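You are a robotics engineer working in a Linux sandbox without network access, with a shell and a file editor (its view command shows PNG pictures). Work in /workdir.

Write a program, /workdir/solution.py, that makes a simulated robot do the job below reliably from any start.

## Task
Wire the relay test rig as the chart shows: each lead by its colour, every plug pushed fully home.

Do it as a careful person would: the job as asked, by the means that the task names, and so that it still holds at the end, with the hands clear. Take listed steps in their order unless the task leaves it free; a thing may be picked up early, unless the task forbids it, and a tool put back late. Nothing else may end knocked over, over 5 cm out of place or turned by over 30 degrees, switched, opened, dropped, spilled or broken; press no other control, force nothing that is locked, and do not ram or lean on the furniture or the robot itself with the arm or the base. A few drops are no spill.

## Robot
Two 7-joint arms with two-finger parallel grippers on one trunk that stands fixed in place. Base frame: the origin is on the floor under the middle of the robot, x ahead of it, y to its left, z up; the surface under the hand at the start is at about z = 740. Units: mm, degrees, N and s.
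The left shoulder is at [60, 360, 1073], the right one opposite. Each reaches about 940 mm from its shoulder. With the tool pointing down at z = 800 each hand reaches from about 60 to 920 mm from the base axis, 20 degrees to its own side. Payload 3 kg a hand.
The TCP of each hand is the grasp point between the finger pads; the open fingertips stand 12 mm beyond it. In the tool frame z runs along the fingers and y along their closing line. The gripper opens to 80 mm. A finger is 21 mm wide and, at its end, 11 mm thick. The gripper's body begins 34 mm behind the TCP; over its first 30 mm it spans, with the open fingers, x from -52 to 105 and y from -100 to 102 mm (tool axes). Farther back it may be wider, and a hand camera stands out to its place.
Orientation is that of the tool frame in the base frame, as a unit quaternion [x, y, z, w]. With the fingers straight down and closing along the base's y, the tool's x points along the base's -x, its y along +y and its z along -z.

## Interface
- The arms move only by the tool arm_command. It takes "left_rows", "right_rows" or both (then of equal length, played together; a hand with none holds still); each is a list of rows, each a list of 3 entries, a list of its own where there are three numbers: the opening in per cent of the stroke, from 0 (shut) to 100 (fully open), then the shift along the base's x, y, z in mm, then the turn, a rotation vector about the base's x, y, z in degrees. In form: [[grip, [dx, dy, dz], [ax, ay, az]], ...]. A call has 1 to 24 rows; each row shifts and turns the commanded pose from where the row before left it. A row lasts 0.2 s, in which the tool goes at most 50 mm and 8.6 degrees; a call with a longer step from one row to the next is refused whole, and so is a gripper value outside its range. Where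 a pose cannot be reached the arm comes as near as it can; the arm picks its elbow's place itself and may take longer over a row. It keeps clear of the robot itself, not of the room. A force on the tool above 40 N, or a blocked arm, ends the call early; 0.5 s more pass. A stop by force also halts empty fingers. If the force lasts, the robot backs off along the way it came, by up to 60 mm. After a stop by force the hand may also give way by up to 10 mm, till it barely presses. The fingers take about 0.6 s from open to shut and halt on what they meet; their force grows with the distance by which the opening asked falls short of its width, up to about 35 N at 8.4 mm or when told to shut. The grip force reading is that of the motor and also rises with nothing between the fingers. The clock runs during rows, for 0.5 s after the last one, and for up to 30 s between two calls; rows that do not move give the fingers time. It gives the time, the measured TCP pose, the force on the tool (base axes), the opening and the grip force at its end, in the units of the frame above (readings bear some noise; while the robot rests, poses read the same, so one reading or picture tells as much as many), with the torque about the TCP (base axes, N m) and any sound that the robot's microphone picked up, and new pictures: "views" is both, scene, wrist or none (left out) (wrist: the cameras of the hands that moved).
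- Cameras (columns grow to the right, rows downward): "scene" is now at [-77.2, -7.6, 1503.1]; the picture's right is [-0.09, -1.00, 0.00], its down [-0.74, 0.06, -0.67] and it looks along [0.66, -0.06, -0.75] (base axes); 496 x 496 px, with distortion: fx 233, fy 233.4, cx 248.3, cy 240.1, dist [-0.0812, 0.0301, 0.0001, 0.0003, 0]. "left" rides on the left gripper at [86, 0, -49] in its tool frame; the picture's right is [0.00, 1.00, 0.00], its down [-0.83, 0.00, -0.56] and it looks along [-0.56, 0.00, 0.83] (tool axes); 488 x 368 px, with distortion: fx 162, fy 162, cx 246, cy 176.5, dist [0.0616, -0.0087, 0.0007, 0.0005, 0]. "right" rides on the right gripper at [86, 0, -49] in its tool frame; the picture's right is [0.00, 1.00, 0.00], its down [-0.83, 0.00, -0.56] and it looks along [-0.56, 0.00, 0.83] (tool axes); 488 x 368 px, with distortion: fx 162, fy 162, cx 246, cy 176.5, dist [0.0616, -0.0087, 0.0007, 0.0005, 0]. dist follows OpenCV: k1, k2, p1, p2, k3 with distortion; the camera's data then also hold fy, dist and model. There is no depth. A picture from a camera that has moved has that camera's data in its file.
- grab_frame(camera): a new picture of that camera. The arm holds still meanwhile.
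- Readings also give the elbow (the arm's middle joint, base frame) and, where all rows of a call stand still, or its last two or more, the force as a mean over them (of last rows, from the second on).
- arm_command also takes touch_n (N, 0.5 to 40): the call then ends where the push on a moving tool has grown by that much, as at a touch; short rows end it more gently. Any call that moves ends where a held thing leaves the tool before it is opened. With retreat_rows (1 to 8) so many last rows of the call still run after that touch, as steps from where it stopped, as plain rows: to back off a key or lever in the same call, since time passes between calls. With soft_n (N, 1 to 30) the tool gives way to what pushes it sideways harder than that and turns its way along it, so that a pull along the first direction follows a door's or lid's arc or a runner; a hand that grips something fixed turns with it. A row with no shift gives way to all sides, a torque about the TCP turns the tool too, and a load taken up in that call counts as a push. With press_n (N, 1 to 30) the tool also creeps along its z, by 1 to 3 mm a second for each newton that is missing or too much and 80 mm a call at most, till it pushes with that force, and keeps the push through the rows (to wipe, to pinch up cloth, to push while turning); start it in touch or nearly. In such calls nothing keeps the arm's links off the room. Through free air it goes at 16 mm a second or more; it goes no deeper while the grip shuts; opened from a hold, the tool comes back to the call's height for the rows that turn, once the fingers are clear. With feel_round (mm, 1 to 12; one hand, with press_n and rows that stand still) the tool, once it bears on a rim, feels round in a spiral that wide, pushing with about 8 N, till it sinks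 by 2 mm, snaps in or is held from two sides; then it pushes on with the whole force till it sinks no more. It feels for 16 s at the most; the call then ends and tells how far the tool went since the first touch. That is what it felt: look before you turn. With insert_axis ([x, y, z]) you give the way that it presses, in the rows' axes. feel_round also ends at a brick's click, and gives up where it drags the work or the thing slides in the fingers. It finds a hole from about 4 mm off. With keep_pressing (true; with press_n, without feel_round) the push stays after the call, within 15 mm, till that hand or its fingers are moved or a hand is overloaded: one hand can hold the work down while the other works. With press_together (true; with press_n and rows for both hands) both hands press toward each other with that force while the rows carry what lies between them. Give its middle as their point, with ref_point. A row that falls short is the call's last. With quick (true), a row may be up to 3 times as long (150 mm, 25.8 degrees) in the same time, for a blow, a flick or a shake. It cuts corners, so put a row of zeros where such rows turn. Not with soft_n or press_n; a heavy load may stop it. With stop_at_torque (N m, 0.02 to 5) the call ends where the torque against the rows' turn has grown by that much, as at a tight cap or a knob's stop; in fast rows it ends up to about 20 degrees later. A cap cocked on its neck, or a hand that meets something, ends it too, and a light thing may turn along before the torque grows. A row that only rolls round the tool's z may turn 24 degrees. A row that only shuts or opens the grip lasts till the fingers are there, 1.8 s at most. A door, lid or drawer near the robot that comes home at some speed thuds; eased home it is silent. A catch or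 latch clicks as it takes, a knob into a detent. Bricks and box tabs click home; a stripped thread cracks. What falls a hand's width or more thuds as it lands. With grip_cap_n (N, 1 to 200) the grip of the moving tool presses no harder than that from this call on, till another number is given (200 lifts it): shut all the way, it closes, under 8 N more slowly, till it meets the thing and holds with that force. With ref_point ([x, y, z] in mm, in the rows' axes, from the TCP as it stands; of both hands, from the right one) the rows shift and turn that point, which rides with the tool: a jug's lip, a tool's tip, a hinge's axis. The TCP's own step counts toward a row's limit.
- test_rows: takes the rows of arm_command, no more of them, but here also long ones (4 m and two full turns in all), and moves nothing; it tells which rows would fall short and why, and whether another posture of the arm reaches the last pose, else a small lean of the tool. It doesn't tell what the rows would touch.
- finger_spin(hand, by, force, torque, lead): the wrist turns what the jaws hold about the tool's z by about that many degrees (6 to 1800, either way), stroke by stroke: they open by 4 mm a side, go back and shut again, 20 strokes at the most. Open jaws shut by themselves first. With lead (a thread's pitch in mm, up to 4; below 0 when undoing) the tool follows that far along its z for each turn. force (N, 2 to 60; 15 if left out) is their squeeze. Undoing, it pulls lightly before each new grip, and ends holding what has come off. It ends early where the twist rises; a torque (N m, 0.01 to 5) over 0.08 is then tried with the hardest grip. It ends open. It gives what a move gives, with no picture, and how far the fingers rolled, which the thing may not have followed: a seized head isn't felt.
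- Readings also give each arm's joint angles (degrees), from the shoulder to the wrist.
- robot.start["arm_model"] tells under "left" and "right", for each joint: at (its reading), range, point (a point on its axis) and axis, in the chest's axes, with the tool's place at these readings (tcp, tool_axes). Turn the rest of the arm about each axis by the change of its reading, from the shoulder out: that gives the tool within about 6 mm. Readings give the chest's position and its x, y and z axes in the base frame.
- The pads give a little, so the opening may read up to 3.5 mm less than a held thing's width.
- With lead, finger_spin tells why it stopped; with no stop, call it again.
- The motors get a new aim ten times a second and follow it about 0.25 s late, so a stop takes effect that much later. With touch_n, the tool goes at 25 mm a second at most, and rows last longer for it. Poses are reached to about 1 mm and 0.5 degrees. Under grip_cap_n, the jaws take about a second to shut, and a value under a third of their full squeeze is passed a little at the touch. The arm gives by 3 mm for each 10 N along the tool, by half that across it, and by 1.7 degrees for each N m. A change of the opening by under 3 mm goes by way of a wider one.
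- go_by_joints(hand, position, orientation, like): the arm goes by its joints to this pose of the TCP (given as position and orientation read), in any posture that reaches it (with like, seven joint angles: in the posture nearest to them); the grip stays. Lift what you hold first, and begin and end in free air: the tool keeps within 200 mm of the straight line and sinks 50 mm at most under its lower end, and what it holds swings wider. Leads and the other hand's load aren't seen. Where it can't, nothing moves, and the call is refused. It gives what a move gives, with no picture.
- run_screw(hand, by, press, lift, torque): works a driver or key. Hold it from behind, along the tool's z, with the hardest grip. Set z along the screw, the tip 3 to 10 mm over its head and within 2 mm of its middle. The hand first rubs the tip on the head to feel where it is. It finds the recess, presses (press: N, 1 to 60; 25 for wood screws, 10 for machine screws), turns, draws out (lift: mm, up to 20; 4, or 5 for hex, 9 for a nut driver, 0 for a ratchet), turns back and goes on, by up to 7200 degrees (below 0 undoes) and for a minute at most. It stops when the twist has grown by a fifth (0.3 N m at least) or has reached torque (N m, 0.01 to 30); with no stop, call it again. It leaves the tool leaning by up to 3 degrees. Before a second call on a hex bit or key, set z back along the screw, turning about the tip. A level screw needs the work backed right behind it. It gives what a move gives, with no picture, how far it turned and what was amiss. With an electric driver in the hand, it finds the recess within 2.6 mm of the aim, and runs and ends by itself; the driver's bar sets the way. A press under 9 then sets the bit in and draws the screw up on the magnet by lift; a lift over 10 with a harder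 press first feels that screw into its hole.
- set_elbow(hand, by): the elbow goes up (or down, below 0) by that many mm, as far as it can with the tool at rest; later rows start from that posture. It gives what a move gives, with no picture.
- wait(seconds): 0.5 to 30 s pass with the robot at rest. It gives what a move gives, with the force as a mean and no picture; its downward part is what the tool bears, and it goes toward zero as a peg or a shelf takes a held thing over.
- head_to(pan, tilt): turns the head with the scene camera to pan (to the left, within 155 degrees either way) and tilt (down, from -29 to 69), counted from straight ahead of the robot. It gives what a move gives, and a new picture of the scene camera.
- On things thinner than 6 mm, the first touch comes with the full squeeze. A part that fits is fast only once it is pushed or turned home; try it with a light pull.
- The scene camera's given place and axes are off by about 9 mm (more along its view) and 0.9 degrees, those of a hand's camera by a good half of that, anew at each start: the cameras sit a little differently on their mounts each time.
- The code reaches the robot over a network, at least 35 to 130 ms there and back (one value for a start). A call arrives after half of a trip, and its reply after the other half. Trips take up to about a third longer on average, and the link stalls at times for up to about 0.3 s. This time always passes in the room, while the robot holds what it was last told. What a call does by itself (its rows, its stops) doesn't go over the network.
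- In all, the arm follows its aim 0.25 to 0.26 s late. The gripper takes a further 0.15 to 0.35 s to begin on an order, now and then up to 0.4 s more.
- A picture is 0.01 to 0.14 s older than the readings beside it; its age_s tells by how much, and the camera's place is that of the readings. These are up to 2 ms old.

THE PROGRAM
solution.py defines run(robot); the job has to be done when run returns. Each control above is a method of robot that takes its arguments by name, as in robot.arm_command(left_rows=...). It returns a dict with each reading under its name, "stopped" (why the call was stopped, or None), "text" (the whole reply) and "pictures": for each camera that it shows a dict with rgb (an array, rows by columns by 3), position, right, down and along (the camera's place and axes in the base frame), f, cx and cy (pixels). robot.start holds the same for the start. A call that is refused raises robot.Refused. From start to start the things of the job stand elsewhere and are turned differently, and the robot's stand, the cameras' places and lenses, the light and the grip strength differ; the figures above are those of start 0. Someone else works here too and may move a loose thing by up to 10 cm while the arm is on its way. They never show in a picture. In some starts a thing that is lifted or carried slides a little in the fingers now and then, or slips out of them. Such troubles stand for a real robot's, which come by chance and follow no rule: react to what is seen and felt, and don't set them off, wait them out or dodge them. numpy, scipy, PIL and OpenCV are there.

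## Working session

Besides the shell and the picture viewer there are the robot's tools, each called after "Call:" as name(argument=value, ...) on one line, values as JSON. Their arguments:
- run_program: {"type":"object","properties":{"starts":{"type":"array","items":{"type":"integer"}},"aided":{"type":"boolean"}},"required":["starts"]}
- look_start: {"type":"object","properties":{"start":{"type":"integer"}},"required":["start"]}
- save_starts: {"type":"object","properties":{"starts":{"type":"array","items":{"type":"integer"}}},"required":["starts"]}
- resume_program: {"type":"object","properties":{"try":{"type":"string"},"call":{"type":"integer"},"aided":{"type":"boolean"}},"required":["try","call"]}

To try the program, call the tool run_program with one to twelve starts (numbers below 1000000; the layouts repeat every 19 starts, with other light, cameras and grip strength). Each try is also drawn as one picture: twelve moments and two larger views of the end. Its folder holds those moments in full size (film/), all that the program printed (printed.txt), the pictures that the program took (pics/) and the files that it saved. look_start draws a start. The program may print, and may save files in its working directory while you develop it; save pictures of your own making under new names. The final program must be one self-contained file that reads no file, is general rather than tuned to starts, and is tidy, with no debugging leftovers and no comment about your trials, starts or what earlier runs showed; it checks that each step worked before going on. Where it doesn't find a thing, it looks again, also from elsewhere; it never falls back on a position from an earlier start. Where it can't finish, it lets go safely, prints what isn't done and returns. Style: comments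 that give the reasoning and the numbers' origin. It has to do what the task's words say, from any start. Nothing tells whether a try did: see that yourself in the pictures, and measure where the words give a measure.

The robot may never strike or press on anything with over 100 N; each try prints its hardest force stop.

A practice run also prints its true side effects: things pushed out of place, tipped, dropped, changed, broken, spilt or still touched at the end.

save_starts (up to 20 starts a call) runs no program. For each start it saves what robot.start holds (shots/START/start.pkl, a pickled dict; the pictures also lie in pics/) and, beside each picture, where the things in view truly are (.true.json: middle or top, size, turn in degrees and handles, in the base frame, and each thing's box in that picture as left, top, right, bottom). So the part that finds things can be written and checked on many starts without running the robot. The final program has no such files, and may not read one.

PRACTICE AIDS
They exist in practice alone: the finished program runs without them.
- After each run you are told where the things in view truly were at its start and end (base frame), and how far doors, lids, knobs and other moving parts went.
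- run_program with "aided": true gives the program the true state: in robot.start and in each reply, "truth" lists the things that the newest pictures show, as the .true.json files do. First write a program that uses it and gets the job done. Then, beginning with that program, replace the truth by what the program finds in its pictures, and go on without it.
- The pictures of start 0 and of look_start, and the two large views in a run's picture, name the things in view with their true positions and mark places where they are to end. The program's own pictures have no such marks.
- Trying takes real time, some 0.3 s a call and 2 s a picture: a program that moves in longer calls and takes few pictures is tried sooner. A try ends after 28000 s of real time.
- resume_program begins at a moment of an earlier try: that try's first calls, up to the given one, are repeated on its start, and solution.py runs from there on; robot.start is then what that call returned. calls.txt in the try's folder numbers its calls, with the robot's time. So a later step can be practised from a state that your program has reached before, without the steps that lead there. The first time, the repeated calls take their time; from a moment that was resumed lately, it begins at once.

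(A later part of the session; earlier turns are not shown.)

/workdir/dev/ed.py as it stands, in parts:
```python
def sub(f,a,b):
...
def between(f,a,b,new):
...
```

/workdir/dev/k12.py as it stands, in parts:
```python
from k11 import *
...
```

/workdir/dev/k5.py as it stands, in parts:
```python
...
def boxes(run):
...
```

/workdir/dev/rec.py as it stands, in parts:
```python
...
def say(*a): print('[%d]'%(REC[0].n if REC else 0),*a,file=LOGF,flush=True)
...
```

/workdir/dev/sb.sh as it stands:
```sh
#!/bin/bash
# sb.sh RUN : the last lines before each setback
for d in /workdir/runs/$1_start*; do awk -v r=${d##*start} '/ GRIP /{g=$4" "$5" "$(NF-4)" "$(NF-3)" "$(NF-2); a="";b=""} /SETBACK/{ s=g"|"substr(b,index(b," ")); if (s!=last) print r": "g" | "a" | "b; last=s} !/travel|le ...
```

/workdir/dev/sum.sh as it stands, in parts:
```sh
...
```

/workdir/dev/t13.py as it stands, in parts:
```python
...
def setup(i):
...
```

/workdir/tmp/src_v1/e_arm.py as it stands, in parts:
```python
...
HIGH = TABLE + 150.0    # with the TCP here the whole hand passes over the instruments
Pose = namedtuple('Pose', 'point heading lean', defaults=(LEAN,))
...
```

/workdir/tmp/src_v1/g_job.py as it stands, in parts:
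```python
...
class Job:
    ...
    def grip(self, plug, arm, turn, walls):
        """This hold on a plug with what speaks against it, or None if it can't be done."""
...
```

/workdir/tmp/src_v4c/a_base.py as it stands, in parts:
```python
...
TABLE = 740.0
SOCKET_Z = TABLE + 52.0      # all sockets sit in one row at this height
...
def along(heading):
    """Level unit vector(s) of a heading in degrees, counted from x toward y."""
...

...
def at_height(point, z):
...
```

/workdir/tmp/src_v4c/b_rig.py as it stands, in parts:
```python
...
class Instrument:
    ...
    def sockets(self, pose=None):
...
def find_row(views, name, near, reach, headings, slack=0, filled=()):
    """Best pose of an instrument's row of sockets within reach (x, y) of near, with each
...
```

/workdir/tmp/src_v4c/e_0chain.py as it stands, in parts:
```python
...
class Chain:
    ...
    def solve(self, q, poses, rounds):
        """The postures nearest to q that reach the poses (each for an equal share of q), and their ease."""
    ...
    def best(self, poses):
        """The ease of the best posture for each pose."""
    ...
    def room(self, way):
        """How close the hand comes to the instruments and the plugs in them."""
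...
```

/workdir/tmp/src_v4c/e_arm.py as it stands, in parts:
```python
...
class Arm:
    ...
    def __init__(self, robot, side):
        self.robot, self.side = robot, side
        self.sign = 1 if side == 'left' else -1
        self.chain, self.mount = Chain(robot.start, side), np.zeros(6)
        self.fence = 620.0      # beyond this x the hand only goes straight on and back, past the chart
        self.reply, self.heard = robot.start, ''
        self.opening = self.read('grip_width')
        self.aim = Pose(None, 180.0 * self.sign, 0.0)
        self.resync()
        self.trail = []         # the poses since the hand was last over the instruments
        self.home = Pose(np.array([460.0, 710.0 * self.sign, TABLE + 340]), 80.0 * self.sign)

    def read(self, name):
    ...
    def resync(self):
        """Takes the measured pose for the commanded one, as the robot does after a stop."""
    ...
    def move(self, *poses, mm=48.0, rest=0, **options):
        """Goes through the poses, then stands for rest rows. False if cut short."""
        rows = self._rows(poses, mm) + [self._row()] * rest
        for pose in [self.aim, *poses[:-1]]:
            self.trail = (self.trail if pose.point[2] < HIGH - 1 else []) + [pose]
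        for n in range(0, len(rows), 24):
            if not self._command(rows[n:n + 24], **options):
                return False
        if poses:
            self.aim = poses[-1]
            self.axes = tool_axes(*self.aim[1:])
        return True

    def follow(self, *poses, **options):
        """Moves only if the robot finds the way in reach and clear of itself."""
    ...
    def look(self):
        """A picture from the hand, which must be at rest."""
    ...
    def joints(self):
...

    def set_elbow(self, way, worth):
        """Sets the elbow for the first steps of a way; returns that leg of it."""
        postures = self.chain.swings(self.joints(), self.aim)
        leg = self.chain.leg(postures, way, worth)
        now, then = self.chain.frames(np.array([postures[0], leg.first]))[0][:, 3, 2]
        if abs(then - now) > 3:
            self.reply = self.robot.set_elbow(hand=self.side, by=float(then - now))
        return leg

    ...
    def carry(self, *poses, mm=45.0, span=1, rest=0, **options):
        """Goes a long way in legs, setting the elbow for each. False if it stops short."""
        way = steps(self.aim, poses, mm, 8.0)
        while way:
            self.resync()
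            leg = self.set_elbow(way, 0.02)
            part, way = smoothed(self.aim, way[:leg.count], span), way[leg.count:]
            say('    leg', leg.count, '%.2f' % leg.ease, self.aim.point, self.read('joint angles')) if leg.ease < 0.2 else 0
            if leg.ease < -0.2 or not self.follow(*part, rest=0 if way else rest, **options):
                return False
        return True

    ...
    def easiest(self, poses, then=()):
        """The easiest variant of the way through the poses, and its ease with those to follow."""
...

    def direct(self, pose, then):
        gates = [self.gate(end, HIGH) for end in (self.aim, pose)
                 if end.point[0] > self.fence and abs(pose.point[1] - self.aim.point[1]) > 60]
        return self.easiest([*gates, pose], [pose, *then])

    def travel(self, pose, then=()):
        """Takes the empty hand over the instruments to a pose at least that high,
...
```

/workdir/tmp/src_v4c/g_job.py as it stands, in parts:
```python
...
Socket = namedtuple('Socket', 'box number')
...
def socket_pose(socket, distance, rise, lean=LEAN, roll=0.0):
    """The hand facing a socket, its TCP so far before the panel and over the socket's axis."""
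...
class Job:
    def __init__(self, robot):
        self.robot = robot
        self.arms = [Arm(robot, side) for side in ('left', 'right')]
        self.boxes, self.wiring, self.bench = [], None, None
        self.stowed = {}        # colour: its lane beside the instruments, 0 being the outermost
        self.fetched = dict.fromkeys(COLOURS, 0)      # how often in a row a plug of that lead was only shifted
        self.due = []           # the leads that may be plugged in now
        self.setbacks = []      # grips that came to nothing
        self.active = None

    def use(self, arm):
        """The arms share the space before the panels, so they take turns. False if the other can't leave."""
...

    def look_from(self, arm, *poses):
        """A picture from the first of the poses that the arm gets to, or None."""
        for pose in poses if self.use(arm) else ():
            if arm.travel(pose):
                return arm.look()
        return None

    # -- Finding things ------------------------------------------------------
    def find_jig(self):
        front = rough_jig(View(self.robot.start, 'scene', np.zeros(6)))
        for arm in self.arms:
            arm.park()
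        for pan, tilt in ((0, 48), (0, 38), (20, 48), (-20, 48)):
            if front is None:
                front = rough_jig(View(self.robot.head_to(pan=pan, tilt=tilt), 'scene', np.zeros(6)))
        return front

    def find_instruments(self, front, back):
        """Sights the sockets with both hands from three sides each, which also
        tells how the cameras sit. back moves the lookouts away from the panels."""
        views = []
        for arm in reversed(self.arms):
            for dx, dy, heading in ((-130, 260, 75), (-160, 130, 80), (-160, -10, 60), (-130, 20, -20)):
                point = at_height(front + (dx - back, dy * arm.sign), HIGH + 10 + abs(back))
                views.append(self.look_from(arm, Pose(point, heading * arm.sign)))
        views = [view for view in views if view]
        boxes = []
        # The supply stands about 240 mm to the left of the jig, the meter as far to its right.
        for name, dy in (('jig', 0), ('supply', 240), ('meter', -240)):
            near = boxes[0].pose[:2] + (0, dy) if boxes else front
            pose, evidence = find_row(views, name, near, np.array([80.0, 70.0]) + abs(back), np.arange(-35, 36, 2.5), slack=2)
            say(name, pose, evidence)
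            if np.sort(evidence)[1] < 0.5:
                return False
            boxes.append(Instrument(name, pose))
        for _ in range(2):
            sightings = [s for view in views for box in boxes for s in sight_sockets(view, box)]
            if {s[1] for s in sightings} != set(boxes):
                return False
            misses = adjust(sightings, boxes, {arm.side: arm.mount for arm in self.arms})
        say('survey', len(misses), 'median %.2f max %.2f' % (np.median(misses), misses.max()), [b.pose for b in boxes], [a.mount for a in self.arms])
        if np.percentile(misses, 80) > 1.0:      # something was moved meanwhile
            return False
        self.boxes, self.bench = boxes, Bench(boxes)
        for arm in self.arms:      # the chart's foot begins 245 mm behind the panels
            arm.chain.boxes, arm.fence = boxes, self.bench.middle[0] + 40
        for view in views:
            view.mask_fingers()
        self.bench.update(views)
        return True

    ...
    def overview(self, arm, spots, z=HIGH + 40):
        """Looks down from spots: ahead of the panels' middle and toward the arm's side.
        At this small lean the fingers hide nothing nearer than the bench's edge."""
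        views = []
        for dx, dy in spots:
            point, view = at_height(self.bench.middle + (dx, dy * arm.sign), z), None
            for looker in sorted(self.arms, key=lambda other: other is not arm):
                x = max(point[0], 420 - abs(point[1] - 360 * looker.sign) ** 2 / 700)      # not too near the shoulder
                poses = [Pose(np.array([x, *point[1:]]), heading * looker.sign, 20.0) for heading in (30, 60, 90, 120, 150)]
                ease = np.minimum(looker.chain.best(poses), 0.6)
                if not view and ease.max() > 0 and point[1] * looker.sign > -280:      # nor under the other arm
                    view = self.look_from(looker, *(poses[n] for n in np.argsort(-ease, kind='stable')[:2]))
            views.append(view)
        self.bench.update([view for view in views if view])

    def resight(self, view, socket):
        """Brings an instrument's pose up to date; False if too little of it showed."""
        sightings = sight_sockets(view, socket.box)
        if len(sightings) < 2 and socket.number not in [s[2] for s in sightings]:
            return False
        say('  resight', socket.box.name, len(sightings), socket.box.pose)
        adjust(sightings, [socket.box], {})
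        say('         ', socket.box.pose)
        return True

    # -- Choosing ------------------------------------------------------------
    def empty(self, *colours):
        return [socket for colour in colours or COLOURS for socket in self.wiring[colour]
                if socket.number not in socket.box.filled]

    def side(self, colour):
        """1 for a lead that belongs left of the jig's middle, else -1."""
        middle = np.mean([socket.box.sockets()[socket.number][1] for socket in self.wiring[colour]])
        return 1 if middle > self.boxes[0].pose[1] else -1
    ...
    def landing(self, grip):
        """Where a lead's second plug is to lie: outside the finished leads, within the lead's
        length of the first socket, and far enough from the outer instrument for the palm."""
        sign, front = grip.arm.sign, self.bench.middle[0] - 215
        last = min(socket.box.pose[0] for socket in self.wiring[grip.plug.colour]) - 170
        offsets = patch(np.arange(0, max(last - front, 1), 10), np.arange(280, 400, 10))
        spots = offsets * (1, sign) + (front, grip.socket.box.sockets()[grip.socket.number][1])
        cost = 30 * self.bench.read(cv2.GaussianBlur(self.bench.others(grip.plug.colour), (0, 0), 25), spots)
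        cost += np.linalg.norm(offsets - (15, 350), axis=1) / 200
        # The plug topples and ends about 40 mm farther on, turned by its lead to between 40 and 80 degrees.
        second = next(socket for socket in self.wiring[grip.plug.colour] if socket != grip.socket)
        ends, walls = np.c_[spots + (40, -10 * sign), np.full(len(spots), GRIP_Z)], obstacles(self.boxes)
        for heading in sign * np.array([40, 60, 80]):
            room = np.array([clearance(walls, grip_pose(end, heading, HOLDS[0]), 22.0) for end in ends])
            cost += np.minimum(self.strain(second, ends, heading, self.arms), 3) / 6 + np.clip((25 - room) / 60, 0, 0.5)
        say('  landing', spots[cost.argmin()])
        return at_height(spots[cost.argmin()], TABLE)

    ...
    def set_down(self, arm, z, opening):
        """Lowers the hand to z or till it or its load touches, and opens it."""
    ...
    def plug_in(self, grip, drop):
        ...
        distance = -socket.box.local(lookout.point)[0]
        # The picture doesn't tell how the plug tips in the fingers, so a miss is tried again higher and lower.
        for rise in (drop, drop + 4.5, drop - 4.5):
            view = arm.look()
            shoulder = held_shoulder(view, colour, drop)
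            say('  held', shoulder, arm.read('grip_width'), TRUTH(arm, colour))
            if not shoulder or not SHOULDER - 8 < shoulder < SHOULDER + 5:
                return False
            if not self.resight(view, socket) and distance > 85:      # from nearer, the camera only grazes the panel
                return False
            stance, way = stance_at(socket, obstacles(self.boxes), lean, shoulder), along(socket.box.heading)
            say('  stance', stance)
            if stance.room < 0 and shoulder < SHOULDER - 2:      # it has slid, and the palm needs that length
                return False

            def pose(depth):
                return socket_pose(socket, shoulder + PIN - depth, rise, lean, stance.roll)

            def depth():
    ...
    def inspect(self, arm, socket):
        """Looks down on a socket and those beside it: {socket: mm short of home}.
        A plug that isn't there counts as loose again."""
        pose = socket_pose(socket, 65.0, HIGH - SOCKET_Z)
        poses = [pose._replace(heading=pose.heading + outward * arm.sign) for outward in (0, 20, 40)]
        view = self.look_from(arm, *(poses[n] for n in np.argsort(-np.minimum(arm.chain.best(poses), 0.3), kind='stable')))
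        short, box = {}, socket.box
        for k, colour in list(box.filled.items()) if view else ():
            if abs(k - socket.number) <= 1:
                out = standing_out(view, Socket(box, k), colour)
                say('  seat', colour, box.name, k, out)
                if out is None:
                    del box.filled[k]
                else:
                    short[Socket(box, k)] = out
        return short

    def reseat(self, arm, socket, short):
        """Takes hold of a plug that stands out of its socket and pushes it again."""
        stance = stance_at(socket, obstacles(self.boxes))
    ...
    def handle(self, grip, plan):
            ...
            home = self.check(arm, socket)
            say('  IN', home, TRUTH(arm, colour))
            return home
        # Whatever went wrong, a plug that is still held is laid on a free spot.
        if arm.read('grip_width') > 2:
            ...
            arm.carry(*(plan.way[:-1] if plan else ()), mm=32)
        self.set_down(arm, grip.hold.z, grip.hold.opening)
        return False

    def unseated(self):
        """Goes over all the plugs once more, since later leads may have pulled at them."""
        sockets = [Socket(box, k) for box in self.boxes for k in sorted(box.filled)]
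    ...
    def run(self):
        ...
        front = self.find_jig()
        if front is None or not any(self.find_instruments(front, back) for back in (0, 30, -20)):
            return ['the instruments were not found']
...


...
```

```bash
cd /workdir/dev; cat > p40.py <<'EOF'
from ed import *
# --- arm: relative limit, unwinding
sub('e_arm.py', """            self.resync()
            leg = self.set_elbow(way, 0.02)
""", """            self.resync()
            limit = min(-0.2, self.ease() - 0.15)      # an arm that is cramped already may still move
            leg = self.set_elbow(way, 0.02)
""")
sub('e_arm.py', "if leg.ease < -0.2 or not self.follow(", "if leg.ease < limit or not self.follow(")
sub('e_arm.py', """    def set_elbow(self, way, worth):
""", """    def ease(self):
        return self.chain.ease(self.joints()[None])[0]

    def set_elbow(self, way, worth):
""")
sub('e_arm.py', """    def direct(self, pose, then):
""", """    def unwind(self):
        \"\"\"For an arm at its limits: short level steps and turns, each the one that gains most ease.\"\"\"
        for _ in range(8):
            poses = [self.aim._replace(point=self.aim.point + shift, heading=self.aim.heading + turn)
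                     for shift in 25 * along(np.arange(0, 360, 45)) for turn in (-8, 0, 8)]
            poses = [pose for pose in poses if self.chain.room([pose]) >= min(self.chain.room([self.aim]), 10)]
            if not poses or self.ease() > 0.2:
                break
            eases = self.chain.solve(np.tile(self.joints(), (len(poses), 1)), poses, 4)[1]
            say('    unwind %.2f %.2f' % (self.ease(), eases.max()), poses[eases.argmax()].point)
            if eases.max() < self.ease() + 0.03 or not self.carry(poses[eases.argmax()]):
                break

    def direct(self, pose, then):
""")
sub('e_arm.py', """            return False
        way, ease = self.direct(pose, then)
        # By the joints""", """            return False
        if self.ease() < 0:
            self.unwind()
        way, ease = self.direct(pose, then)
        # By the joints""")
# --- looking
between('g_job.py', "    def look_from(self, arm, *poses):", "    # -- Finding things", '''    def look_from(self, arm, pose, turns=(0,), enough=0.3):
        """A picture from a pose, with the hand turned outward by the first of the turns
        that leaves the arm enough ease, else by the easiest. None if it can't get there."""
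        poses = [pose._replace(heading=pose.heading + turn * arm.sign) for turn in turns]
        ease = np.minimum(arm.chain.best(poses), enough)
        for n in np.argsort(-ease, kind='stable')[:2]:
            if ease[n] > 0 and self.use(arm) and arm.travel(poses[n]):
                return arm.look()
        say('    no look', arm.side, pose.point, ease)
        return None

''')
sub('g_job.py', '''    def find_instruments(self, front, back):
        """Sights the sockets with both hands from three sides each, which also
        tells how the cameras sit. back moves the lookouts away from the panels."""''', '''    def find_instruments(self, front, back, least):
        """Sights the sockets with both hands from four places each. That also tells how a camera
        sits, if it sights so many at the least. back moves the lookouts away from the panels."""''')
sub('g_job.py', "self.look_from(arm, Pose(point, heading * arm.sign)))", "self.look_from(arm, Pose(point, heading * arm.sign), (0, 15, 30, 45)))")
sub('g_job.py', """        say('survey', len(misses),""", """        cameras = [view.camera for view, *_ in sightings]
        say('survey', [cameras.count(arm.side) for arm in self.arms],""")
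sub('g_job.py', """        if np.percentile(misses, 80) > 1.0:      # something was moved meanwhile
            return False
""", """        moved = np.percentile(misses, 80) > 1.0
        if moved or any(cameras.count(arm.side) < least for arm in self.arms):
            return False
""")
sub('g_job.py', "not any(self.find_instruments(front, back) for back in (0, 30, -20)):", "not any(self.find_instruments(front, *attempt) for attempt in ((0, 8), (-20, 8), (30, 4), (0, 0))):")
between('g_job.py', "                poses = [Pose(np.array([x, *point[1:]]), heading * looker.sign", "            views.append(view)\n", """                if not view and point[1] * looker.sign > -280:      # nor under the other arm
                    view = self.look_from(looker, Pose(np.array([x, *point[1:]]), 0.0, 20.0), (30, 60, 90, 120, 150), 0.6)
""")
sub('g_job.py', '''    # -- Choosing --''', '''    def relocate(self, arm, socket):
        """Seeks an instrument anew, which may have been moved by 10 cm. True if it showed."""
        box = socket.box
        middle = at_height(box.pose, HIGH + 20) - 150 * along(box.heading)
        views = [self.look_from(arm, Pose(middle + (0, dy * arm.sign, 0), box.heading), (0, 20, 40, 60, 80)) for dy in (20, -70)]
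        views = [view for view in views if view]
        if views:
            turns = np.array(sorted(np.arange(-20, 21, 2.5), key=abs))
            pose, evidence = find_row(views, box.name, box.pose[:2], 110.0, box.heading + turns, 1, box.filled)
            say('  relocate', box.name, box.pose, pose, evidence)
            if evidence[socket.number] > 0.5 and (evidence > 0.5).sum() >= 0.7 * (len(evidence) - len(box.filled)):
                if np.linalg.norm(box.sockets(pose) - box.sockets(), axis=1)[evidence > 0.5].max() > 8:
                    box.pose = pose
                for view in views:
                    self.resight(view, socket)
        self.sought.append(socket)

    # -- Choosing --''')
sub('g_job.py', '''10 cm. True if it showed."""''', '''10 cm."""''')
sub('g_job.py', """        self.active = None

""", """        self.sought = []        # sockets that were missed and sought anew
        self.active = None

""")
sub('g_job.py', """            if not self.resight(view, socket) and distance > 85:      # from nearer, the camera only grazes the panel
                return False
""", """            # From under 95 mm the camera only grazes the panel, so it may well miss the discs.
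            if not self.resight(view, socket) and distance > 95 and socket not in self.sought:
                return False
""")
sub('g_job.py', """        self.set_down(arm, grip.hold.z, grip.hold.opening)
        return False
""", """        self.set_down(arm, grip.hold.z, grip.hold.opening)
        if plugging:
            self.relocate(arm, socket)
        return False
""")
between('g_job.py', "        pose = socket_pose(socket, 65.0, HIGH - SOCKET_Z)\n", "        short, box = {}, socket.box", """        view = self.look_from(arm, socket_pose(socket, 65.0, HIGH - SOCKET_Z), (0, 20, 40))
""")
sub('g_job.py', """                    short[Socket(box, k)] = out
        return short
""", """                    short[Socket(box, k)] = out
        # The first few mm that neighbours have in common are the instrument's own shift.
        common = np.clip(min(short.values()), 0, 3) if len(short) > 1 else 0
        return {socket: out - common for socket, out in short.items()}
""")
sub('g_job.py', "ends about 40 mm farther on, turned by its lead to between 40 and 80 degrees.", "ends 15 mm farther on and 27 inward, turned by its lead to between 55 and 85 degrees.")
sub('g_job.py', "spots + (40, -10 * sign)", "spots + (15, -27 * sign)")
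sub('g_job.py', "np.array([40, 60, 80])", "np.array([55, 70, 85])")
EOF
python3 p40.py; cd ..; dev/build.sh; sed -n 1,40p dev/t13.py; cat dev/off.py
```

```text
1790 solution.py
from k12 import *
import time
class FakeRobot:
    def __init__(s,st): s.start=st
LOG=[]
g['say']=lambda *a: LOG.append(a)
t=time.time(); job=Job(FakeRobot(st)); print('init',time.time()-t)
def setup(i):
    B=layout(i); job.boxes=B; job.bench=Bench(B); named={b.name:b for b in B}; job.stowed={}; job.setbacks=[]
    for c in COLOURS: job.bench.shares[c][:]=0
    for a in job.arms: a.chain.boxes=B; a.fence=job.bench.middle[0]+40
    job.wiring={c:[Socket(named[n],k) for n,k in e] for c,e in {'green': [('supply', 0), ('jig', 0)], 'black': [('supply', 1), ('jig', 2)], 'red': [('supply', 2), ('jig', 1)], 'yellow': [('jig', 4), ('meter', 2)], 'blue': [('jig', 5), ('meter', 1)]}.items()}
def attempt(p,errand,holds):
    arm=job.arms[job.side(p.colour)<0]; G=[x for h in holds for x in job.grips(p,arm,h,obstacles(job.boxes)) if x.errand==errand]
    if not G: return 'nogrip',None,None
    x=min(G,key=lambda x:x.cost); w=job.plan(x); return ('%s'%LOG[-1][3]).replace('.','').replace('  ',' '),w,x
if __name__=='__main__':
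  for i in map(int,sys.argv[1:]):
    setup(i); m=job.bench.middle; t=time.time(); far={}; out=[]
    job.due=[]
    for k,c in enumerate(('red','blue','green','yellow','black')):
        s=job.side(c); p=Plug(c,at_height(m+(-210+25*k,s*(150+40*k)),746),s*(75+k*8.),1.2)
        txt,w,x=attempt(p,'stow',[HOLDS[0 if k%2 else 3]]); 
        if w: job.stowed[c]=job.free_lane(c); far[c]=Plug(c,at_height(w[-1].point+12*along(w[-1].heading),746),w[-1].heading,1.2)
        out.append(txt+('x%d h%d'%(w[-1].point[0]-m[0],w[-1].heading) if w else '!!'))
    print(i,m,'stow',*out); out=[]; job.due=COLOURS
    for c in ('black','yellow','green','blue','red'):
        if c not in far: continue
        txt,w,x=attempt(far[c],'plug',HOLDS[:2]); out.append(c[:3]+txt+('' if w else '!!'))
        if not x: continue
        L=job.landing(x); x.socket.box.filled[x.socket.number]=c
        for h in (55,90):
            txt,w,y=attempt(Plug(c,at_height(L,746),h*job.side(c)*1.,1.2),'plug',HOLDS[:2]); out.append(txt+('' if w else '!!'))
        so=job.empty(c)[0]; so.box.filled[so.number]=c
    print('    ',*out,'%.0fs'%(time.time()-t))
import sys,pickle,glob,time
import numpy as np, cv2
def loadsrc(*names):
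    g={}
    src=''.join(open(f).read()+'\n' for f in sorted(glob.glob('/workdir/src/*.py')) if not names or f.split('/')[-1][0] in names)
    open('/workdir/tmp/_all.py','w').write(src)
    exec(compile(src,'/workdir/tmp/_all.py','exec'),g); return g
def views(g,run):
    log=pickle.load(open(f'/workdir/runs/{run}/log.pkl','rb')); M={c:np.zeros(6) for c in('left','right','scene')}
    return [g['View'](r,c,M[c]) for r in log for c in r.get('pictures',{})],M,log
def save(name,ims,cols,sc=1):
    ims=[np.clip(i,0,255).astype(np.uint8) for i in ims]; ims=[np.dstack([i]*3) if i.ndim==2 else i for i in ims]
    h=max(i.shape[0] for i in ims);w=max(i.shape[1] for i in ims)
    ims=[np.pad(i,((0,h-i.shape[0]+2),(0,w-i.shape[1]+2),(0,0))) for i in ims]; ims+=[ims[0]*0]*(-len(ims)%cols)
    M=np.vstack([np.hstack(ims[i:i+cols]) for i in range(0,len(ims),cols)])
    if sc!=1: M=cv2.resize(M,None,fx=sc,fy=sc,interpolation=cv2.INTER_CUBIC if sc>1 else cv2.INTER_AREA)
    cv2.imwrite('/workdir/tmp/'+name,M[:,:,::-1])
```

```bash
cd /workdir/dev; cat > t40.py <<'EOF'
from t13 import *
for i in range(19):
    setup(i); jig=job.boxes[0]; out=[]
    for a in job.arms: a.chain.boxes=[]
    for off in (-25,):
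      front=jig.pose[:2]+(off,0)
      for arm in job.arms:
        o=[]
        for dx, dy, heading in ((-130, 260, 75), (-160, 130, 80), (-160, -10, 60), (-130, 20, -20)):
            point = at_height(front + (dx, dy * arm.sign), HIGH + 10)
            e=np.minimum(arm.chain.best([Pose(point,(heading+t)*arm.sign) for t in (0,15,30,45)]),0.3); n=np.argsort(-e,kind='stable')[0]
            o.append('%d:%d'%(n,e[n]*10))
        out.append(' '.join(o))
    for a in job.arms: a.chain.boxes=job.boxes
    ch=[job.arms[arm].chain.best([Pose(at_height(jig.pose[:2] + (dx, dy), TABLE + z), 0.0, 80.0)])[0] for arm, dx, dy, z in ((0, -20, 30, 340), (0, -70, 60, 320), (1, -20, -30, 340), (1, -90, -60, 360))]
    print(i,jig.pose.round(),*out,np.round(ch,1),sep=' | ')
EOF
python3 t40.py
```

```text
init 10.979612350463867
0 | [602.  38.  -4.] | 0:3 0:3 0:3 0:3 | 0:3 0:3 0:3 0:3 | [1. 1. 1. 1.]
1 | [667. -23.   6.] | 0:3 0:3 0:3 0:3 | 0:3 0:3 0:3 0:3 | [1. 1. 1. 1.]
2 | [646.  33.  -1.] | 0:3 0:3 0:3 0:3 | 0:3 0:3 0:3 0:3 | [1. 1. 1. 1.]
3 | [708. -22.  -5.] | 0:3 0:3 0:3 0:3 | 0:3 0:3 0:3 0:3 | [1. 1. 1. 1.]
4 | [575.  31.   1.] | 0:3 0:3 0:3 0:3 | 0:3 0:3 0:3 0:3 | [1. 1. 1. 1.]
5 | [595.  32.  -2.] | 0:3 0:3 0:3 0:3 | 0:3 0:3 0:3 0:3 | [1. 1. 1. 1.]
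6 | [665. -37.   7.] | 0:3 0:3 0:3 0:3 | 0:3 0:3 0:3 0:3 | [1. 1. 1. 1.]
7 | [ 620. -123.   -5.] | 0:3 0:3 0:3 0:3 | 0:3 0:3 0:3 0:3 | [1. 1. 1. 1.]
8 | [ 551. -114.   -5.] | 0:3 0:3 0:3 0:3 | 1:3 0:3 0:3 3:3 | [1. 1. 1. 0.]
9 | [519. -34.   4.] | 0:3 0:3 0:3 0:3 | 1:3 0:3 0:3 0:3 | [1. 1. 1. 0.]
10 | [609.  81.  -1.] | 0:3 0:3 0:3 0:3 | 0:3 0:3 0:3 0:3 | [1. 1. 1. 1.]
11 | [514. -21.  -0.] | 0:3 0:3 0:3 0:3 | 0:3 0:3 0:3 0:3 | [1. 1. 1. 0.]
12 | [562.  24.   1.] | 0:3 0:3 0:3 0:3 | 0:3 0:3 0:3 0:3 | [1. 1. 1. 1.]
13 | [743. -25.   5.] | 0:3 0:3 0:3 0:3 | 0:3 0:3 0:3 0:3 | [1. 1. 1. 1.]
14 | [755.  23.   7.] | 0:3 0:3 0:3 0:3 | 0:3 0:3 0:3 0:3 | [1. 1. 1. 1.]
15 | [607.  32.  -1.] | 0:3 0:3 0:3 0:3 | 0:3 0:3 0:3 0:3 | [1. 1. 1. 1.]
16 | [514. -25.   6.] | 0:3 0:3 0:3 0:3 | 0:3 0:3 0:3 0:3 | [1. 1. 1. 0.]
17 | [ 520. -116.    0.] | 0:3 0:3 0:3 0:3 | 2:3 0:3 0:3 3:1 | [ 1.  1.  0. -0.]
18 | [557.  19.  -0.] | 0:3 0:3 0:3 0:3 | 0:3 0:3 0:3 0:3 | [1. 1. 1. 1.]
```

Call:
run_program(starts=[255,264,256,258,263,250,261,254])

```text
start 255: the program ran to its end; ended at 1612 s after 1028 calls; force stops 0; side effects: none; picture: runs/034_start255/film.png
truly, at the start (base frame, mm): red test lead middle [299.0, -111.0, 742.0]; red banana plug middle [282.0, 126.0, 746.0], turned -151.0 degrees; red banana plug middle [316.0, -347.0, 746.0], turned 38.0 degrees; blue test lead middle [337.0, -151.0, 742.0]; blue banana plug middle [326.0, 86.0, 746.0], turned -10.0 degrees; blue banana plug middle [350.0, -388.0, 746.0], turned 36.0 degrees; green test lead middle [387.0, -231.0, 742.0]; green banana plug middle [381.0, 6.0, 746.0], turned -147.0 degrees; green banana plug middle [392.0, -468.0, 746.0], turned 145.0 degrees; yellow test lead middle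 [438.0, -25.0, 742.0]; yellow banana plug middle [460.0, 211.0, 746.0], turned -159.0 degrees; yellow banana plug middle [414.0, -261.0, 746.0], turned 124.0 degrees; black test lead middle [490.0, -229.0, 742.0]; black banana plug middle [492.0, 8.0, 746.0], turned -21.0 degrees; black banana plug middle [489.0, -466.0, 746.0], turned 13.0 degrees; milliohm meter middle [619.0, -362.0, 802.0], turned -97.0 degrees
truly, at the end (base frame, mm): red test lead middle [413.0, 18.0, 762.0]; red banana plug middle [547.0, -53.0, 792.0], turned -96.0 degrees; red banana plug middle [525.0, 77.0, 792.0], turned 88.0 degrees; blue test lead middle [403.0, -259.0, 763.0]; blue banana plug middle [517.0, -350.0, 792.0], turned -97.0 degrees; blue banana plug middle [534.0, -213.0, 792.0], turned 85.0 degrees; green test lead middle [420.0, 78.0, 764.0]; green banana plug middle [551.0, -14.0, 792.0], turned -95.0 degrees; green banana plug middle [530.0, 167.0, 792.0], turned 87.0 degrees; yellow test lead middle [407.0, -273.0, 765.0]; yellow banana plug middle [538.0, -173.0, 792.0], turned 85.0 degrees; yellow banana plug middle [510.0, -395.0, 792.0], turned -96.0 degrees; black test lead middle [418.0, 23.0, 767.0]; black banana plug middle [545.0, -93.0, 792.0], turned -96.0 degrees; black banana plug middle [527.0, 122.0, 792.0], turned 87.0 degrees; yellow scrap tray middle [447.0, 840.0, 754.0], turned -90.0 degrees
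The rig is wired as the chart shows.

start 264: the program ran to its end; ended at 1445 s after 938 calls; force stops 0; side effects: none; picture: runs/034_start264/film.png
truly, at the start (base frame, mm): red test lead middle [327.0, -231.0, 742.0]; red banana plug middle [293.0, 4.0, 746.0], turned 173.0 degrees; red banana plug middle [362.0, -465.0, 746.0], turned -8.0 degrees; blue test lead middle [339.0, -6.0, 742.0]; blue banana plug middle [338.0, 230.0, 746.0], turned -18.0 degrees; blue banana plug middle [369.0, -240.0, 746.0], turned 106.0 degrees; green test lead middle [440.0, -34.0, 744.0]; green banana plug middle [495.0, 196.0, 746.0], turned -3.0 degrees; green banana plug middle [398.0, -265.0, 746.0], turned -154.0 degrees; yellow test lead middle [400.0, -48.0, 742.0]; yellow banana plug middle [374.0, 183.0, 746.0], turned 142.0 degrees; yellow banana plug middle [465.0, -274.0, 746.0], turned 83.0 degrees; black test lead middle [458.0, -129.0, 742.0]; black banana plug middle [408.0, 102.0, 746.0], turned 37.0 degrees; black banana plug middle [511.0, -359.0, 746.0], turned 5.0 degrees; bench supply middle [654.0, 100.0, 802.0], turned -90.0 degrees
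truly, at the end (base frame, mm): red test lead middle [410.0, 12.0, 761.0]; red banana plug middle [512.0, -57.0, 792.0], turned -106.0 degrees; red banana plug middle [550.0, 55.0, 792.0], turned 91.0 degrees; blue test lead middle [402.0, -287.0, 763.0]; blue banana plug middle [513.0, -217.0, 792.0], turned 88.0 degrees; blue banana plug middle [536.0, -352.0, 792.0], turned -90.0 degrees; green test lead middle [411.0, 70.0, 765.0]; green banana plug middle [512.0, -17.0, 792.0], turned -89.0 degrees; green banana plug middle [551.0, 145.0, 792.0], turned 91.0 degrees; yellow test lead middle [412.0, -293.0, 761.0]; yellow banana plug middle [535.0, -397.0, 792.0], turned 90.0 degrees; yellow banana plug middle [514.0, -177.0, 792.0], turned 97.0 degrees; black test lead middle [415.0, 13.0, 764.0]; black banana plug middle [551.0, 100.0, 792.0], turned 90.0 degrees; black banana plug middle [513.0, -97.0, 792.0], turned -90.0 degrees; yellow scrap tray middle [447.0, 840.0, 754.0], turned -90.0 degrees
The rig is wired as the chart shows.

start 256: the program ran to its end; ended at 1813 s after 1143 calls; force stops 0; side effects: none; picture: runs/034_start256/film.png
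truly, at the start (base frame, mm): red test lead middle [284.0, -67.0, 742.0]; red banana plug middle [289.0, 170.0, 746.0], turned -156.0 degrees; red banana plug middle [278.0, -304.0, 746.0], turned 32.0 degrees; blue test lead middle [337.0, -68.0, 742.0]; blue banana plug middle [356.0, 168.0, 746.0], turned -17.0 degrees; blue banana plug middle [319.0, -304.0, 746.0], turned 28.0 degrees; green test lead middle [444.0, -104.0, 742.0]; green banana plug middle [447.0, 133.0, 746.0], turned -106.0 degrees; green banana plug middle [436.0, -341.0, 746.0], turned 121.0 degrees; yellow test lead middle [404.0, 71.0, 742.0]; yellow banana plug middle [382.0, 307.0, 746.0], turned -148.0 degrees; yellow banana plug middle [425.0, -165.0, 746.0], turned 135.0 degrees; black test lead middle [467.0, 23.0, 742.0]; black banana plug middle [461.0, 260.0, 746.0], turned -19.0 degrees; black banana plug middle [474.0, -214.0, 746.0], turned 25.0 degrees; bench supply middle [614.0, 204.0, 802.0], turned -87.0 degrees
truly, at the end (base frame, mm): red test lead middle [387.0, 85.0, 763.0]; red banana plug middle [507.0, 25.0, 792.0], turned 93.0 degrees; red banana plug middle [513.0, 154.0, 792.0], turned 94.0 degrees; blue test lead middle [405.0, -189.0, 764.0]; blue banana plug middle [519.0, -134.0, 792.0], turned -86.0 degrees; blue banana plug middle [536.0, -259.0, 792.0], turned -129.0 degrees; green test lead middle [386.0, 151.0, 763.0]; green banana plug middle [504.0, 65.0, 792.0], turned -94.0 degrees; green banana plug middle [509.0, 244.0, 792.0], turned 93.0 degrees; yellow test lead middle [403.0, -191.0, 761.0]; yellow banana plug middle [527.0, -304.0, 792.0], turned -103.0 degrees; yellow banana plug middle [515.0, -95.0, 792.0], turned -86.0 degrees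; black test lead middle [394.0, 88.0, 762.0]; black banana plug middle [509.0, -15.0, 792.0], turned 125.0 degrees; black banana plug middle [511.0, 199.0, 792.0], turned 94.0 degrees; burnt probe block middle [767.0, 720.0, 758.0], turned -78.0 degrees
The rig is wired as the chart shows.

start 258: the program ran to its end; ended at 1400 s after 878 calls; force stops 0; side effects: none; picture: runs/034_start258/film.png
truly, at the start (base frame, mm): red test lead middle [285.0, -3.0, 742.0]; red banana plug middle [293.0, 234.0, 746.0], turned -157.0 degrees; red banana plug middle [277.0, -240.0, 746.0], turned 31.0 degrees; blue test lead middle [326.0, -8.0, 742.0]; blue banana plug middle [328.0, 229.0, 746.0], turned -13.0 degrees; blue banana plug middle [327.0, -245.0, 746.0], turned 33.0 degrees; green test lead middle [355.0, -102.0, 742.0]; green banana plug middle [375.0, 134.0, 746.0], turned -154.0 degrees; green banana plug middle [333.0, -338.0, 746.0], turned 138.0 degrees; yellow test lead middle [414.0, 37.0, 742.0]; yellow banana plug middle [380.0, 271.0, 746.0], turned -145.0 degrees; yellow banana plug middle [448.0, -198.0, 746.0], turned 138.0 degrees; black test lead middle [466.0, -80.0, 742.0]; black banana plug middle [455.0, 157.0, 746.0], turned -18.0 degrees; black banana plug middle [479.0, -317.0, 746.0], turned 16.0 degrees; bench supply middle [625.0, 233.0, 802.0], turned -83.0 degrees
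truly, at the end (base frame, mm): red test lead middle [394.0, 104.0, 763.0]; red banana plug middle [506.0, 39.0, 792.0], turned 90.0 degrees; red banana plug middle [529.0, 175.0, 792.0], turned 98.0 degrees; blue test lead middle [400.0, -180.0, 761.0]; blue banana plug middle [507.0, -121.0, 792.0], turned -94.0 degrees; blue banana plug middle [535.0, -247.0, 792.0], turned -97.0 degrees; green test lead middle [388.0, 166.0, 769.0]; green banana plug middle [517.0, 264.0, 792.0], turned 98.0 degrees; green banana plug middle [507.0, 79.0, 792.0], turned -90.0 degrees; yellow test lead middle [402.0, -189.0, 764.0]; yellow banana plug middle [531.0, -292.0, 792.0], turned -113.0 degrees; yellow banana plug middle [507.0, -81.0, 792.0], turned 91.0 degrees; black test lead middle [400.0, 101.0, 763.0]; black banana plug middle [523.0, 220.0, 792.0], turned 101.0 degrees; black banana plug middle [506.0, -1.0, 792.0], turned 90.0 degrees; yellow scrap tray middle [447.0, 940.0, 754.0], turned -90.0 degrees
The rig is wired as the chart shows.

start 263: the program ran to its end; ended at 1595 s after 1019 calls; force stops 0; side effects: none; picture: runs/034_start263/film.png
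truly, at the start (base frame, mm): red test lead middle [285.0, -118.0, 742.0]; red banana plug middle [296.0, 119.0, 746.0], turned -157.0 degrees; red banana plug middle [274.0, -355.0, 746.0], turned 31.0 degrees; blue test lead middle [328.0, 35.0, 742.0]; blue banana plug middle [322.0, 272.0, 746.0], turned -11.0 degrees; blue banana plug middle [336.0, -202.0, 746.0], turned 35.0 degrees; green test lead middle [402.0, -95.0, 742.0]; green banana plug middle [392.0, 142.0, 746.0], turned -146.0 degrees; green banana plug middle [411.0, -332.0, 746.0], turned 145.0 degrees; yellow test lead middle [434.0, 32.0, 742.0]; yellow banana plug middle [429.0, 268.0, 746.0], turned -152.0 degrees; yellow banana plug middle [440.0, -206.0, 746.0], turned 131.0 degrees; black test lead middle [462.0, -92.0, 742.0]; black banana plug middle [474.0, 145.0, 746.0], turned -23.0 degrees; black banana plug middle [452.0, -329.0, 746.0], turned 11.0 degrees; milliohm meter middle [625.0, -267.0, 802.0], turned -95.0 degrees
truly, at the end (base frame, mm): red test lead middle [399.0, 89.0, 767.0]; red banana plug middle [545.0, 161.0, 792.0], turned 97.0 degrees; red banana plug middle [500.0, 33.0, 792.0], turned -87.0 degrees; blue test lead middle [394.0, -184.0, 767.0]; blue banana plug middle [522.0, -258.0, 792.0], turned -95.0 degrees; blue banana plug middle [516.0, -126.0, 792.0], turned -84.0 degrees; green test lead middle [397.0, 156.0, 760.0]; green banana plug middle [495.0, 73.0, 792.0], turned 96.0 degrees; green banana plug middle [534.0, 250.0, 792.0], turned 103.0 degrees; yellow test lead middle [400.0, -204.0, 763.0]; yellow banana plug middle [518.0, -303.0, 792.0], turned 85.0 degrees; yellow banana plug middle [512.0, -86.0, 792.0], turned -84.0 degrees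; black test lead middle [406.0, 94.0, 765.0]; black banana plug middle [540.0, 205.0, 792.0], turned 101.0 degrees; black banana plug middle [504.0, -6.0, 792.0], turned 97.0 degrees; burnt probe block middle [767.0, 720.0, 758.0], turned -78.0 degrees
The rig is wired as the chart shows.

start 250: the program ran to its end; ended at 1347 s after 840 calls; force stops 0; side effects: none; picture: runs/034_start250/film.png
truly, at the start (base frame, mm): red test lead middle [504.0, -58.0, 742.0]; red banana plug middle [490.0, 179.0, 746.0], turned -151.0 degrees; red banana plug middle [518.0, -295.0, 746.0], turned 37.0 degrees; blue test lead middle [551.0, 47.0, 742.0]; blue banana plug middle [552.0, 283.0, 746.0], turned -13.0 degrees; blue banana plug middle [552.0, -191.0, 746.0], turned 33.0 degrees; green test lead middle [608.0, -120.0, 742.0]; green banana plug middle [604.0, 107.0, 746.0], turned 166.0 degrees; green banana plug middle [671.0, -344.0, 746.0], turned 16.0 degrees; yellow test lead middle [662.0, 113.0, 743.0]; yellow banana plug middle [675.0, 349.0, 746.0], turned -170.0 degrees; yellow banana plug middle [672.0, -124.0, 747.0], turned -81.0 degrees; black test lead middle [656.0, -92.0, 745.0]; black banana plug middle [676.0, 145.0, 746.0], turned 1.0 degrees; black banana plug middle [628.0, -328.0, 746.0], turned -11.0 degrees; milliohm meter middle [824.0, -259.0, 802.0], turned -91.0 degrees
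truly, at the end (base frame, mm): red test lead middle [586.0, 92.0, 764.0]; red banana plug middle [717.0, 156.0, 792.0], turned 90.0 degrees; red banana plug middle [706.0, 39.0, 792.0], turned 83.0 degrees; blue test lead middle [583.0, -186.0, 766.0]; green test lead middle [591.0, 162.0, 764.0]; green banana plug middle [709.0, 79.0, 792.0], turned 90.0 degrees; green banana plug middle [715.0, 246.0, 792.0], turned -98.0 degrees; yellow test lead middle [594.0, -189.0, 768.0]; black test lead middle [591.0, 94.0, 764.0]; black banana plug middle [716.0, 201.0, 792.0], turned 90.0 degrees; black banana plug middle [703.0, -1.0, 792.0], turned 85.0 degrees; yellow scrap tray middle [647.0, 940.0, 754.0], turned -90.0 degrees
The rig is wired as the chart shows.

start 261: the program ran to its end; ended at 1330 s after 800 calls; force stops 0; side effects: none; picture: runs/034_start261/film.png
truly, at the start (base frame, mm): red test lead middle [578.0, -70.0, 743.0]; red banana plug middle [539.0, 159.0, 747.0], turned 117.0 degrees; red banana plug middle [578.0, -306.0, 746.0], turned 13.0 degrees; blue test lead middle [586.0, 155.0, 743.0]; blue banana plug middle [588.0, 390.0, 746.0], turned -151.0 degrees; blue banana plug middle [646.0, -65.0, 747.0], turned -56.0 degrees; green test lead middle [619.0, -9.0, 742.0]; green banana plug middle [628.0, 229.0, 746.0], turned -159.0 degrees; green banana plug middle [609.0, -245.0, 746.0], turned 133.0 degrees; yellow test lead middle [660.0, -9.0, 742.0]; yellow banana plug middle [673.0, 227.0, 746.0], turned -154.0 degrees; yellow banana plug middle [647.0, -246.0, 746.0], turned 104.0 degrees; black test lead middle [729.0, 69.0, 742.0]; black banana plug middle [723.0, 306.0, 746.0], turned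 -19.0 degrees; black banana plug middle [737.0, -167.0, 746.0], turned 15.0 degrees
truly, at the end (base frame, mm): red test lead middle [619.0, 137.0, 762.0]; red banana plug middle [742.0, 211.0, 792.0], turned 87.0 degrees; red banana plug middle [740.0, 82.0, 792.0], turned 97.0 degrees; blue test lead middle [651.0, -154.0, 762.0]; green test lead middle [617.0, 193.0, 765.0]; green banana plug middle [741.0, 301.0, 792.0], turned 92.0 degrees; green banana plug middle [735.0, 121.0, 792.0], turned -65.0 degrees; yellow test lead middle [653.0, -152.0, 768.0]; black test lead middle [630.0, 143.0, 762.0]; black banana plug middle [742.0, 256.0, 792.0], turned -129.0 degrees; black banana plug middle [745.0, 42.0, 792.0], turned 120.0 degrees; adapter plate middle [612.0, -960.0, 752.0], turned -86.0 degrees
The rig is wired as the chart shows.

start 254: the program ran to its end; ended at 2231 s after 1356 calls; force stops 0; side effects: none; picture: runs/034_start254/film.png
truly, at the start (base frame, mm): red test lead middle [345.0, -87.0, 742.0]; red banana plug middle [347.0, 150.0, 746.0], turned -155.0 degrees; red banana plug middle [344.0, -324.0, 746.0], turned 33.0 degrees; blue test lead middle [405.0, -53.0, 742.0]; blue banana plug middle [432.0, 182.0, 746.0], turned -37.0 degrees; blue banana plug middle [383.0, -289.0, 746.0], turned 36.0 degrees; green test lead middle [453.0, -220.0, 743.0]; green banana plug middle [477.0, 14.0, 749.0], turned -18.0 degrees; green banana plug middle [469.0, -456.0, 746.0], turned 10.0 degrees; yellow test lead middle [499.0, -143.0, 743.0]; yellow banana plug middle [458.0, 89.0, 746.0], turned -168.0 degrees; yellow banana plug middle [561.0, -371.0, 746.0], turned 180.0 degrees; black test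 lead middle [492.0, -57.0, 742.0]; black banana plug middle [472.0, 179.0, 746.0], turned 14.0 degrees; black banana plug middle [515.0, -293.0, 746.0], turned 12.0 degrees; bench supply middle [688.0, 115.0, 802.0], turned -80.0 degrees
truly, at the end (base frame, mm): red test lead middle [483.0, -15.0, 762.0]; red banana plug middle [619.0, -63.0, 792.0], turned -96.0 degrees; red banana plug middle [595.0, 52.0, 792.0], turned 108.0 degrees; blue test lead middle [474.0, -282.0, 762.0]; blue banana plug middle [589.0, -369.0, 792.0], turned 88.0 degrees; blue banana plug middle [604.0, -222.0, 792.0], turned 85.0 degrees; green test lead middle [483.0, 34.0, 761.0]; green banana plug middle [622.0, -23.0, 792.0], turned -95.0 degrees; green banana plug middle [578.0, 140.0, 792.0], turned 100.0 degrees; yellow test lead middle [482.0, -288.0, 767.0]; yellow banana plug middle [608.0, -182.0, 792.0], turned -82.0 degrees; yellow banana plug middle [585.0, -413.0, 792.0], turned -110.0 degrees; black test lead middle [482.0, -10.0, 764.0]; black banana plug middle [587.0, 96.0, 792.0], turned 99.0 degrees; black banana plug middle [615.0, -103.0, 792.0], turned -96.0 degrees; yellow scrap tray middle [497.0, 840.0, 754.0], turned -90.0 degrees
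The rig is wired as the chart shows.
```

```bash
cd /workdir; for d in runs/034*; do echo $d $(grep -c GRIP $d/q.txt) SB $(grep -c SETBACK $d/q.txt) unw $(grep -c unwind $d/q.txt) reloc $(grep -c relocate $d/q.txt) nolook $(grep -c 'no look' $d/q.txt) $(grep survey $d/q.txt | cut -c1-60); done; dev/sum.sh runs/034_start254 100
```

```text
runs/034_start250 17 SB 0 unw 0 reloc 0 nolook 0 [44] survey [24, 24] median 0.16 max 0.34 [array([709. , -21
runs/034_start254 27 SB 0 unw 0 reloc 0 nolook 0 [45] survey [24, 24] median 0.19 max 0.50 [array([ 620.7, -1
runs/034_start255 18 SB 0 unw 2 reloc 0 nolook 0 [49] survey [26, 24] median 0.11 max 0.31 [array([ 551.3, -1
runs/034_start256 23 SB 4 unw 0 reloc 1 nolook 0 [45] survey [22, 16] median 0.11 max 0.26 [array([518.9, -34
runs/034_start258 15 SB 0 unw 0 reloc 0 nolook 0 [50] survey [26, 26] median 0.12 max 0.79 [array([514.6, -20
runs/034_start261 16 SB 0 unw 0 reloc 0 nolook 0 [44] survey [24, 24] median 0.14 max 0.36 [array([755.1, 23
runs/034_start263 17 SB 2 unw 0 reloc 0 nolook 0 [78] survey [23, 25] median 0.14 max 0.48 [array([513.7, -25
runs/034_start264 15 SB 0 unw 0 reloc 0 nolook 0 [57] survey [26, 23] median 0.15 max 0.54 [array([ 520.6, -1

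[48] stow red [346 139] 90 L 0 44 jig 1
[106] stow blue [ 383 -278] -97 R 0 44 jig 5
[156] fetch green [ 468 -445] -83 R 0 44 jig 0
[193] stow green [ 427 -396] -59 L 0 44 jig 0
[259] stow yellow [457 78] 93 R 0 0 jig 4
[321] stow black [472 171] 95 L 0 44 jig 2
[368] plug green [452 339] -177 L 0 44 jig 0 IN True 
[422] plug green [409 294] 56 L 0 44 supply 0 IN True 
[466] plug red [896 407] 10 L 0 44 jig 1 IN True 
[524] plug red [411 259] 73 L 0 44 supply 2 IN True 
[556] plug black [491 289] -174 L 0 44 jig 2 IN True 
[609] plug black [420 215] 61 L 0 44 supply 1 IN True 
[640] fetch yellow [ 451 -598] 178 R 70 44 jig 4
[690] fetch yellow [ 495 -581] 128 R 0 44 jig 4
[733] fetch yellow [ 454 -582] 126 R 0 44 jig 4
[775] fetch yellow [ 493 -583] 119 R 0 44 jig 4
[817] fetch yellow [ 526 -555] 116 R 0 44 jig 4
[858] fetch yellow [ 544 -531] 103 R 0 44 jig 4
[902] fetch yellow [ 525 -552] 92 R 0 44 jig 4
[943] fetch yellow [ 547 -529] 100 R 0 44 jig 4
[984] fetch yellow [ 522 -554] 93 R 0 44 jig 4
[1025] fetch yellow [ 503 -579] 107 R 0 44 jig 4
[1067] fetch yellow [ 469 -579] 120 R 0 44 jig 4
[1109] plug blue [ 885 -672] -32 R 0 44 jig 5 IN True 
[1176] plug blue [ 431 -540] -76 R 0 44 meter 1 IN True 
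[1216] plug yellow [ 875 -628] 1 R 0 44 jig 4 IN True 
[1272] plug yellow [ 427 -531] -83 R 0 44 meter 2 IN True 
```

```bash
cd /workdir; dev/sb.sh 034 150 | head -120; grep -h relocate runs/034*/q.txt
```

```text
256: fetch yellow right -110 44 | | 
256: plug yellow left 0 44 | [533] way plug yellow left [8.3] (([ 320.2, -227. , 835. ]), -20.2, 44.0) | [536] ! arm_command ["left hand out of reach,
256: plug yellow left 0 44 | [566] way plug yellow left [8.3] (([ 320.2, -227. , 835. ]), -20.2, 44.0) | [569] ! arm_command ["left hand out of reach,
256: plug yellow left 0 44 | [657] resight meter 3 [ 543.9 -261. -12.8] | [657] [ 544.4 -261.3 -12.7]
263: fetch black left -70 44 | [326] heard thud | [326] carried False [ 20.2 70.7 62.1 90. -117.9 63.3 -78.9] 0.0
263: plug red left 0 44 | [645] sighted [(([891.6, 482.5,]), 33, 1.2)] 1.3 | [648] sighted [(([891.1, 482.2,]), 32, 1.2)] 2.3
[657]   relocate meter [ 434.3 -221.1  -20.3] [ 543.2 -262.1  -15.3] [2. 2. 2.]
```

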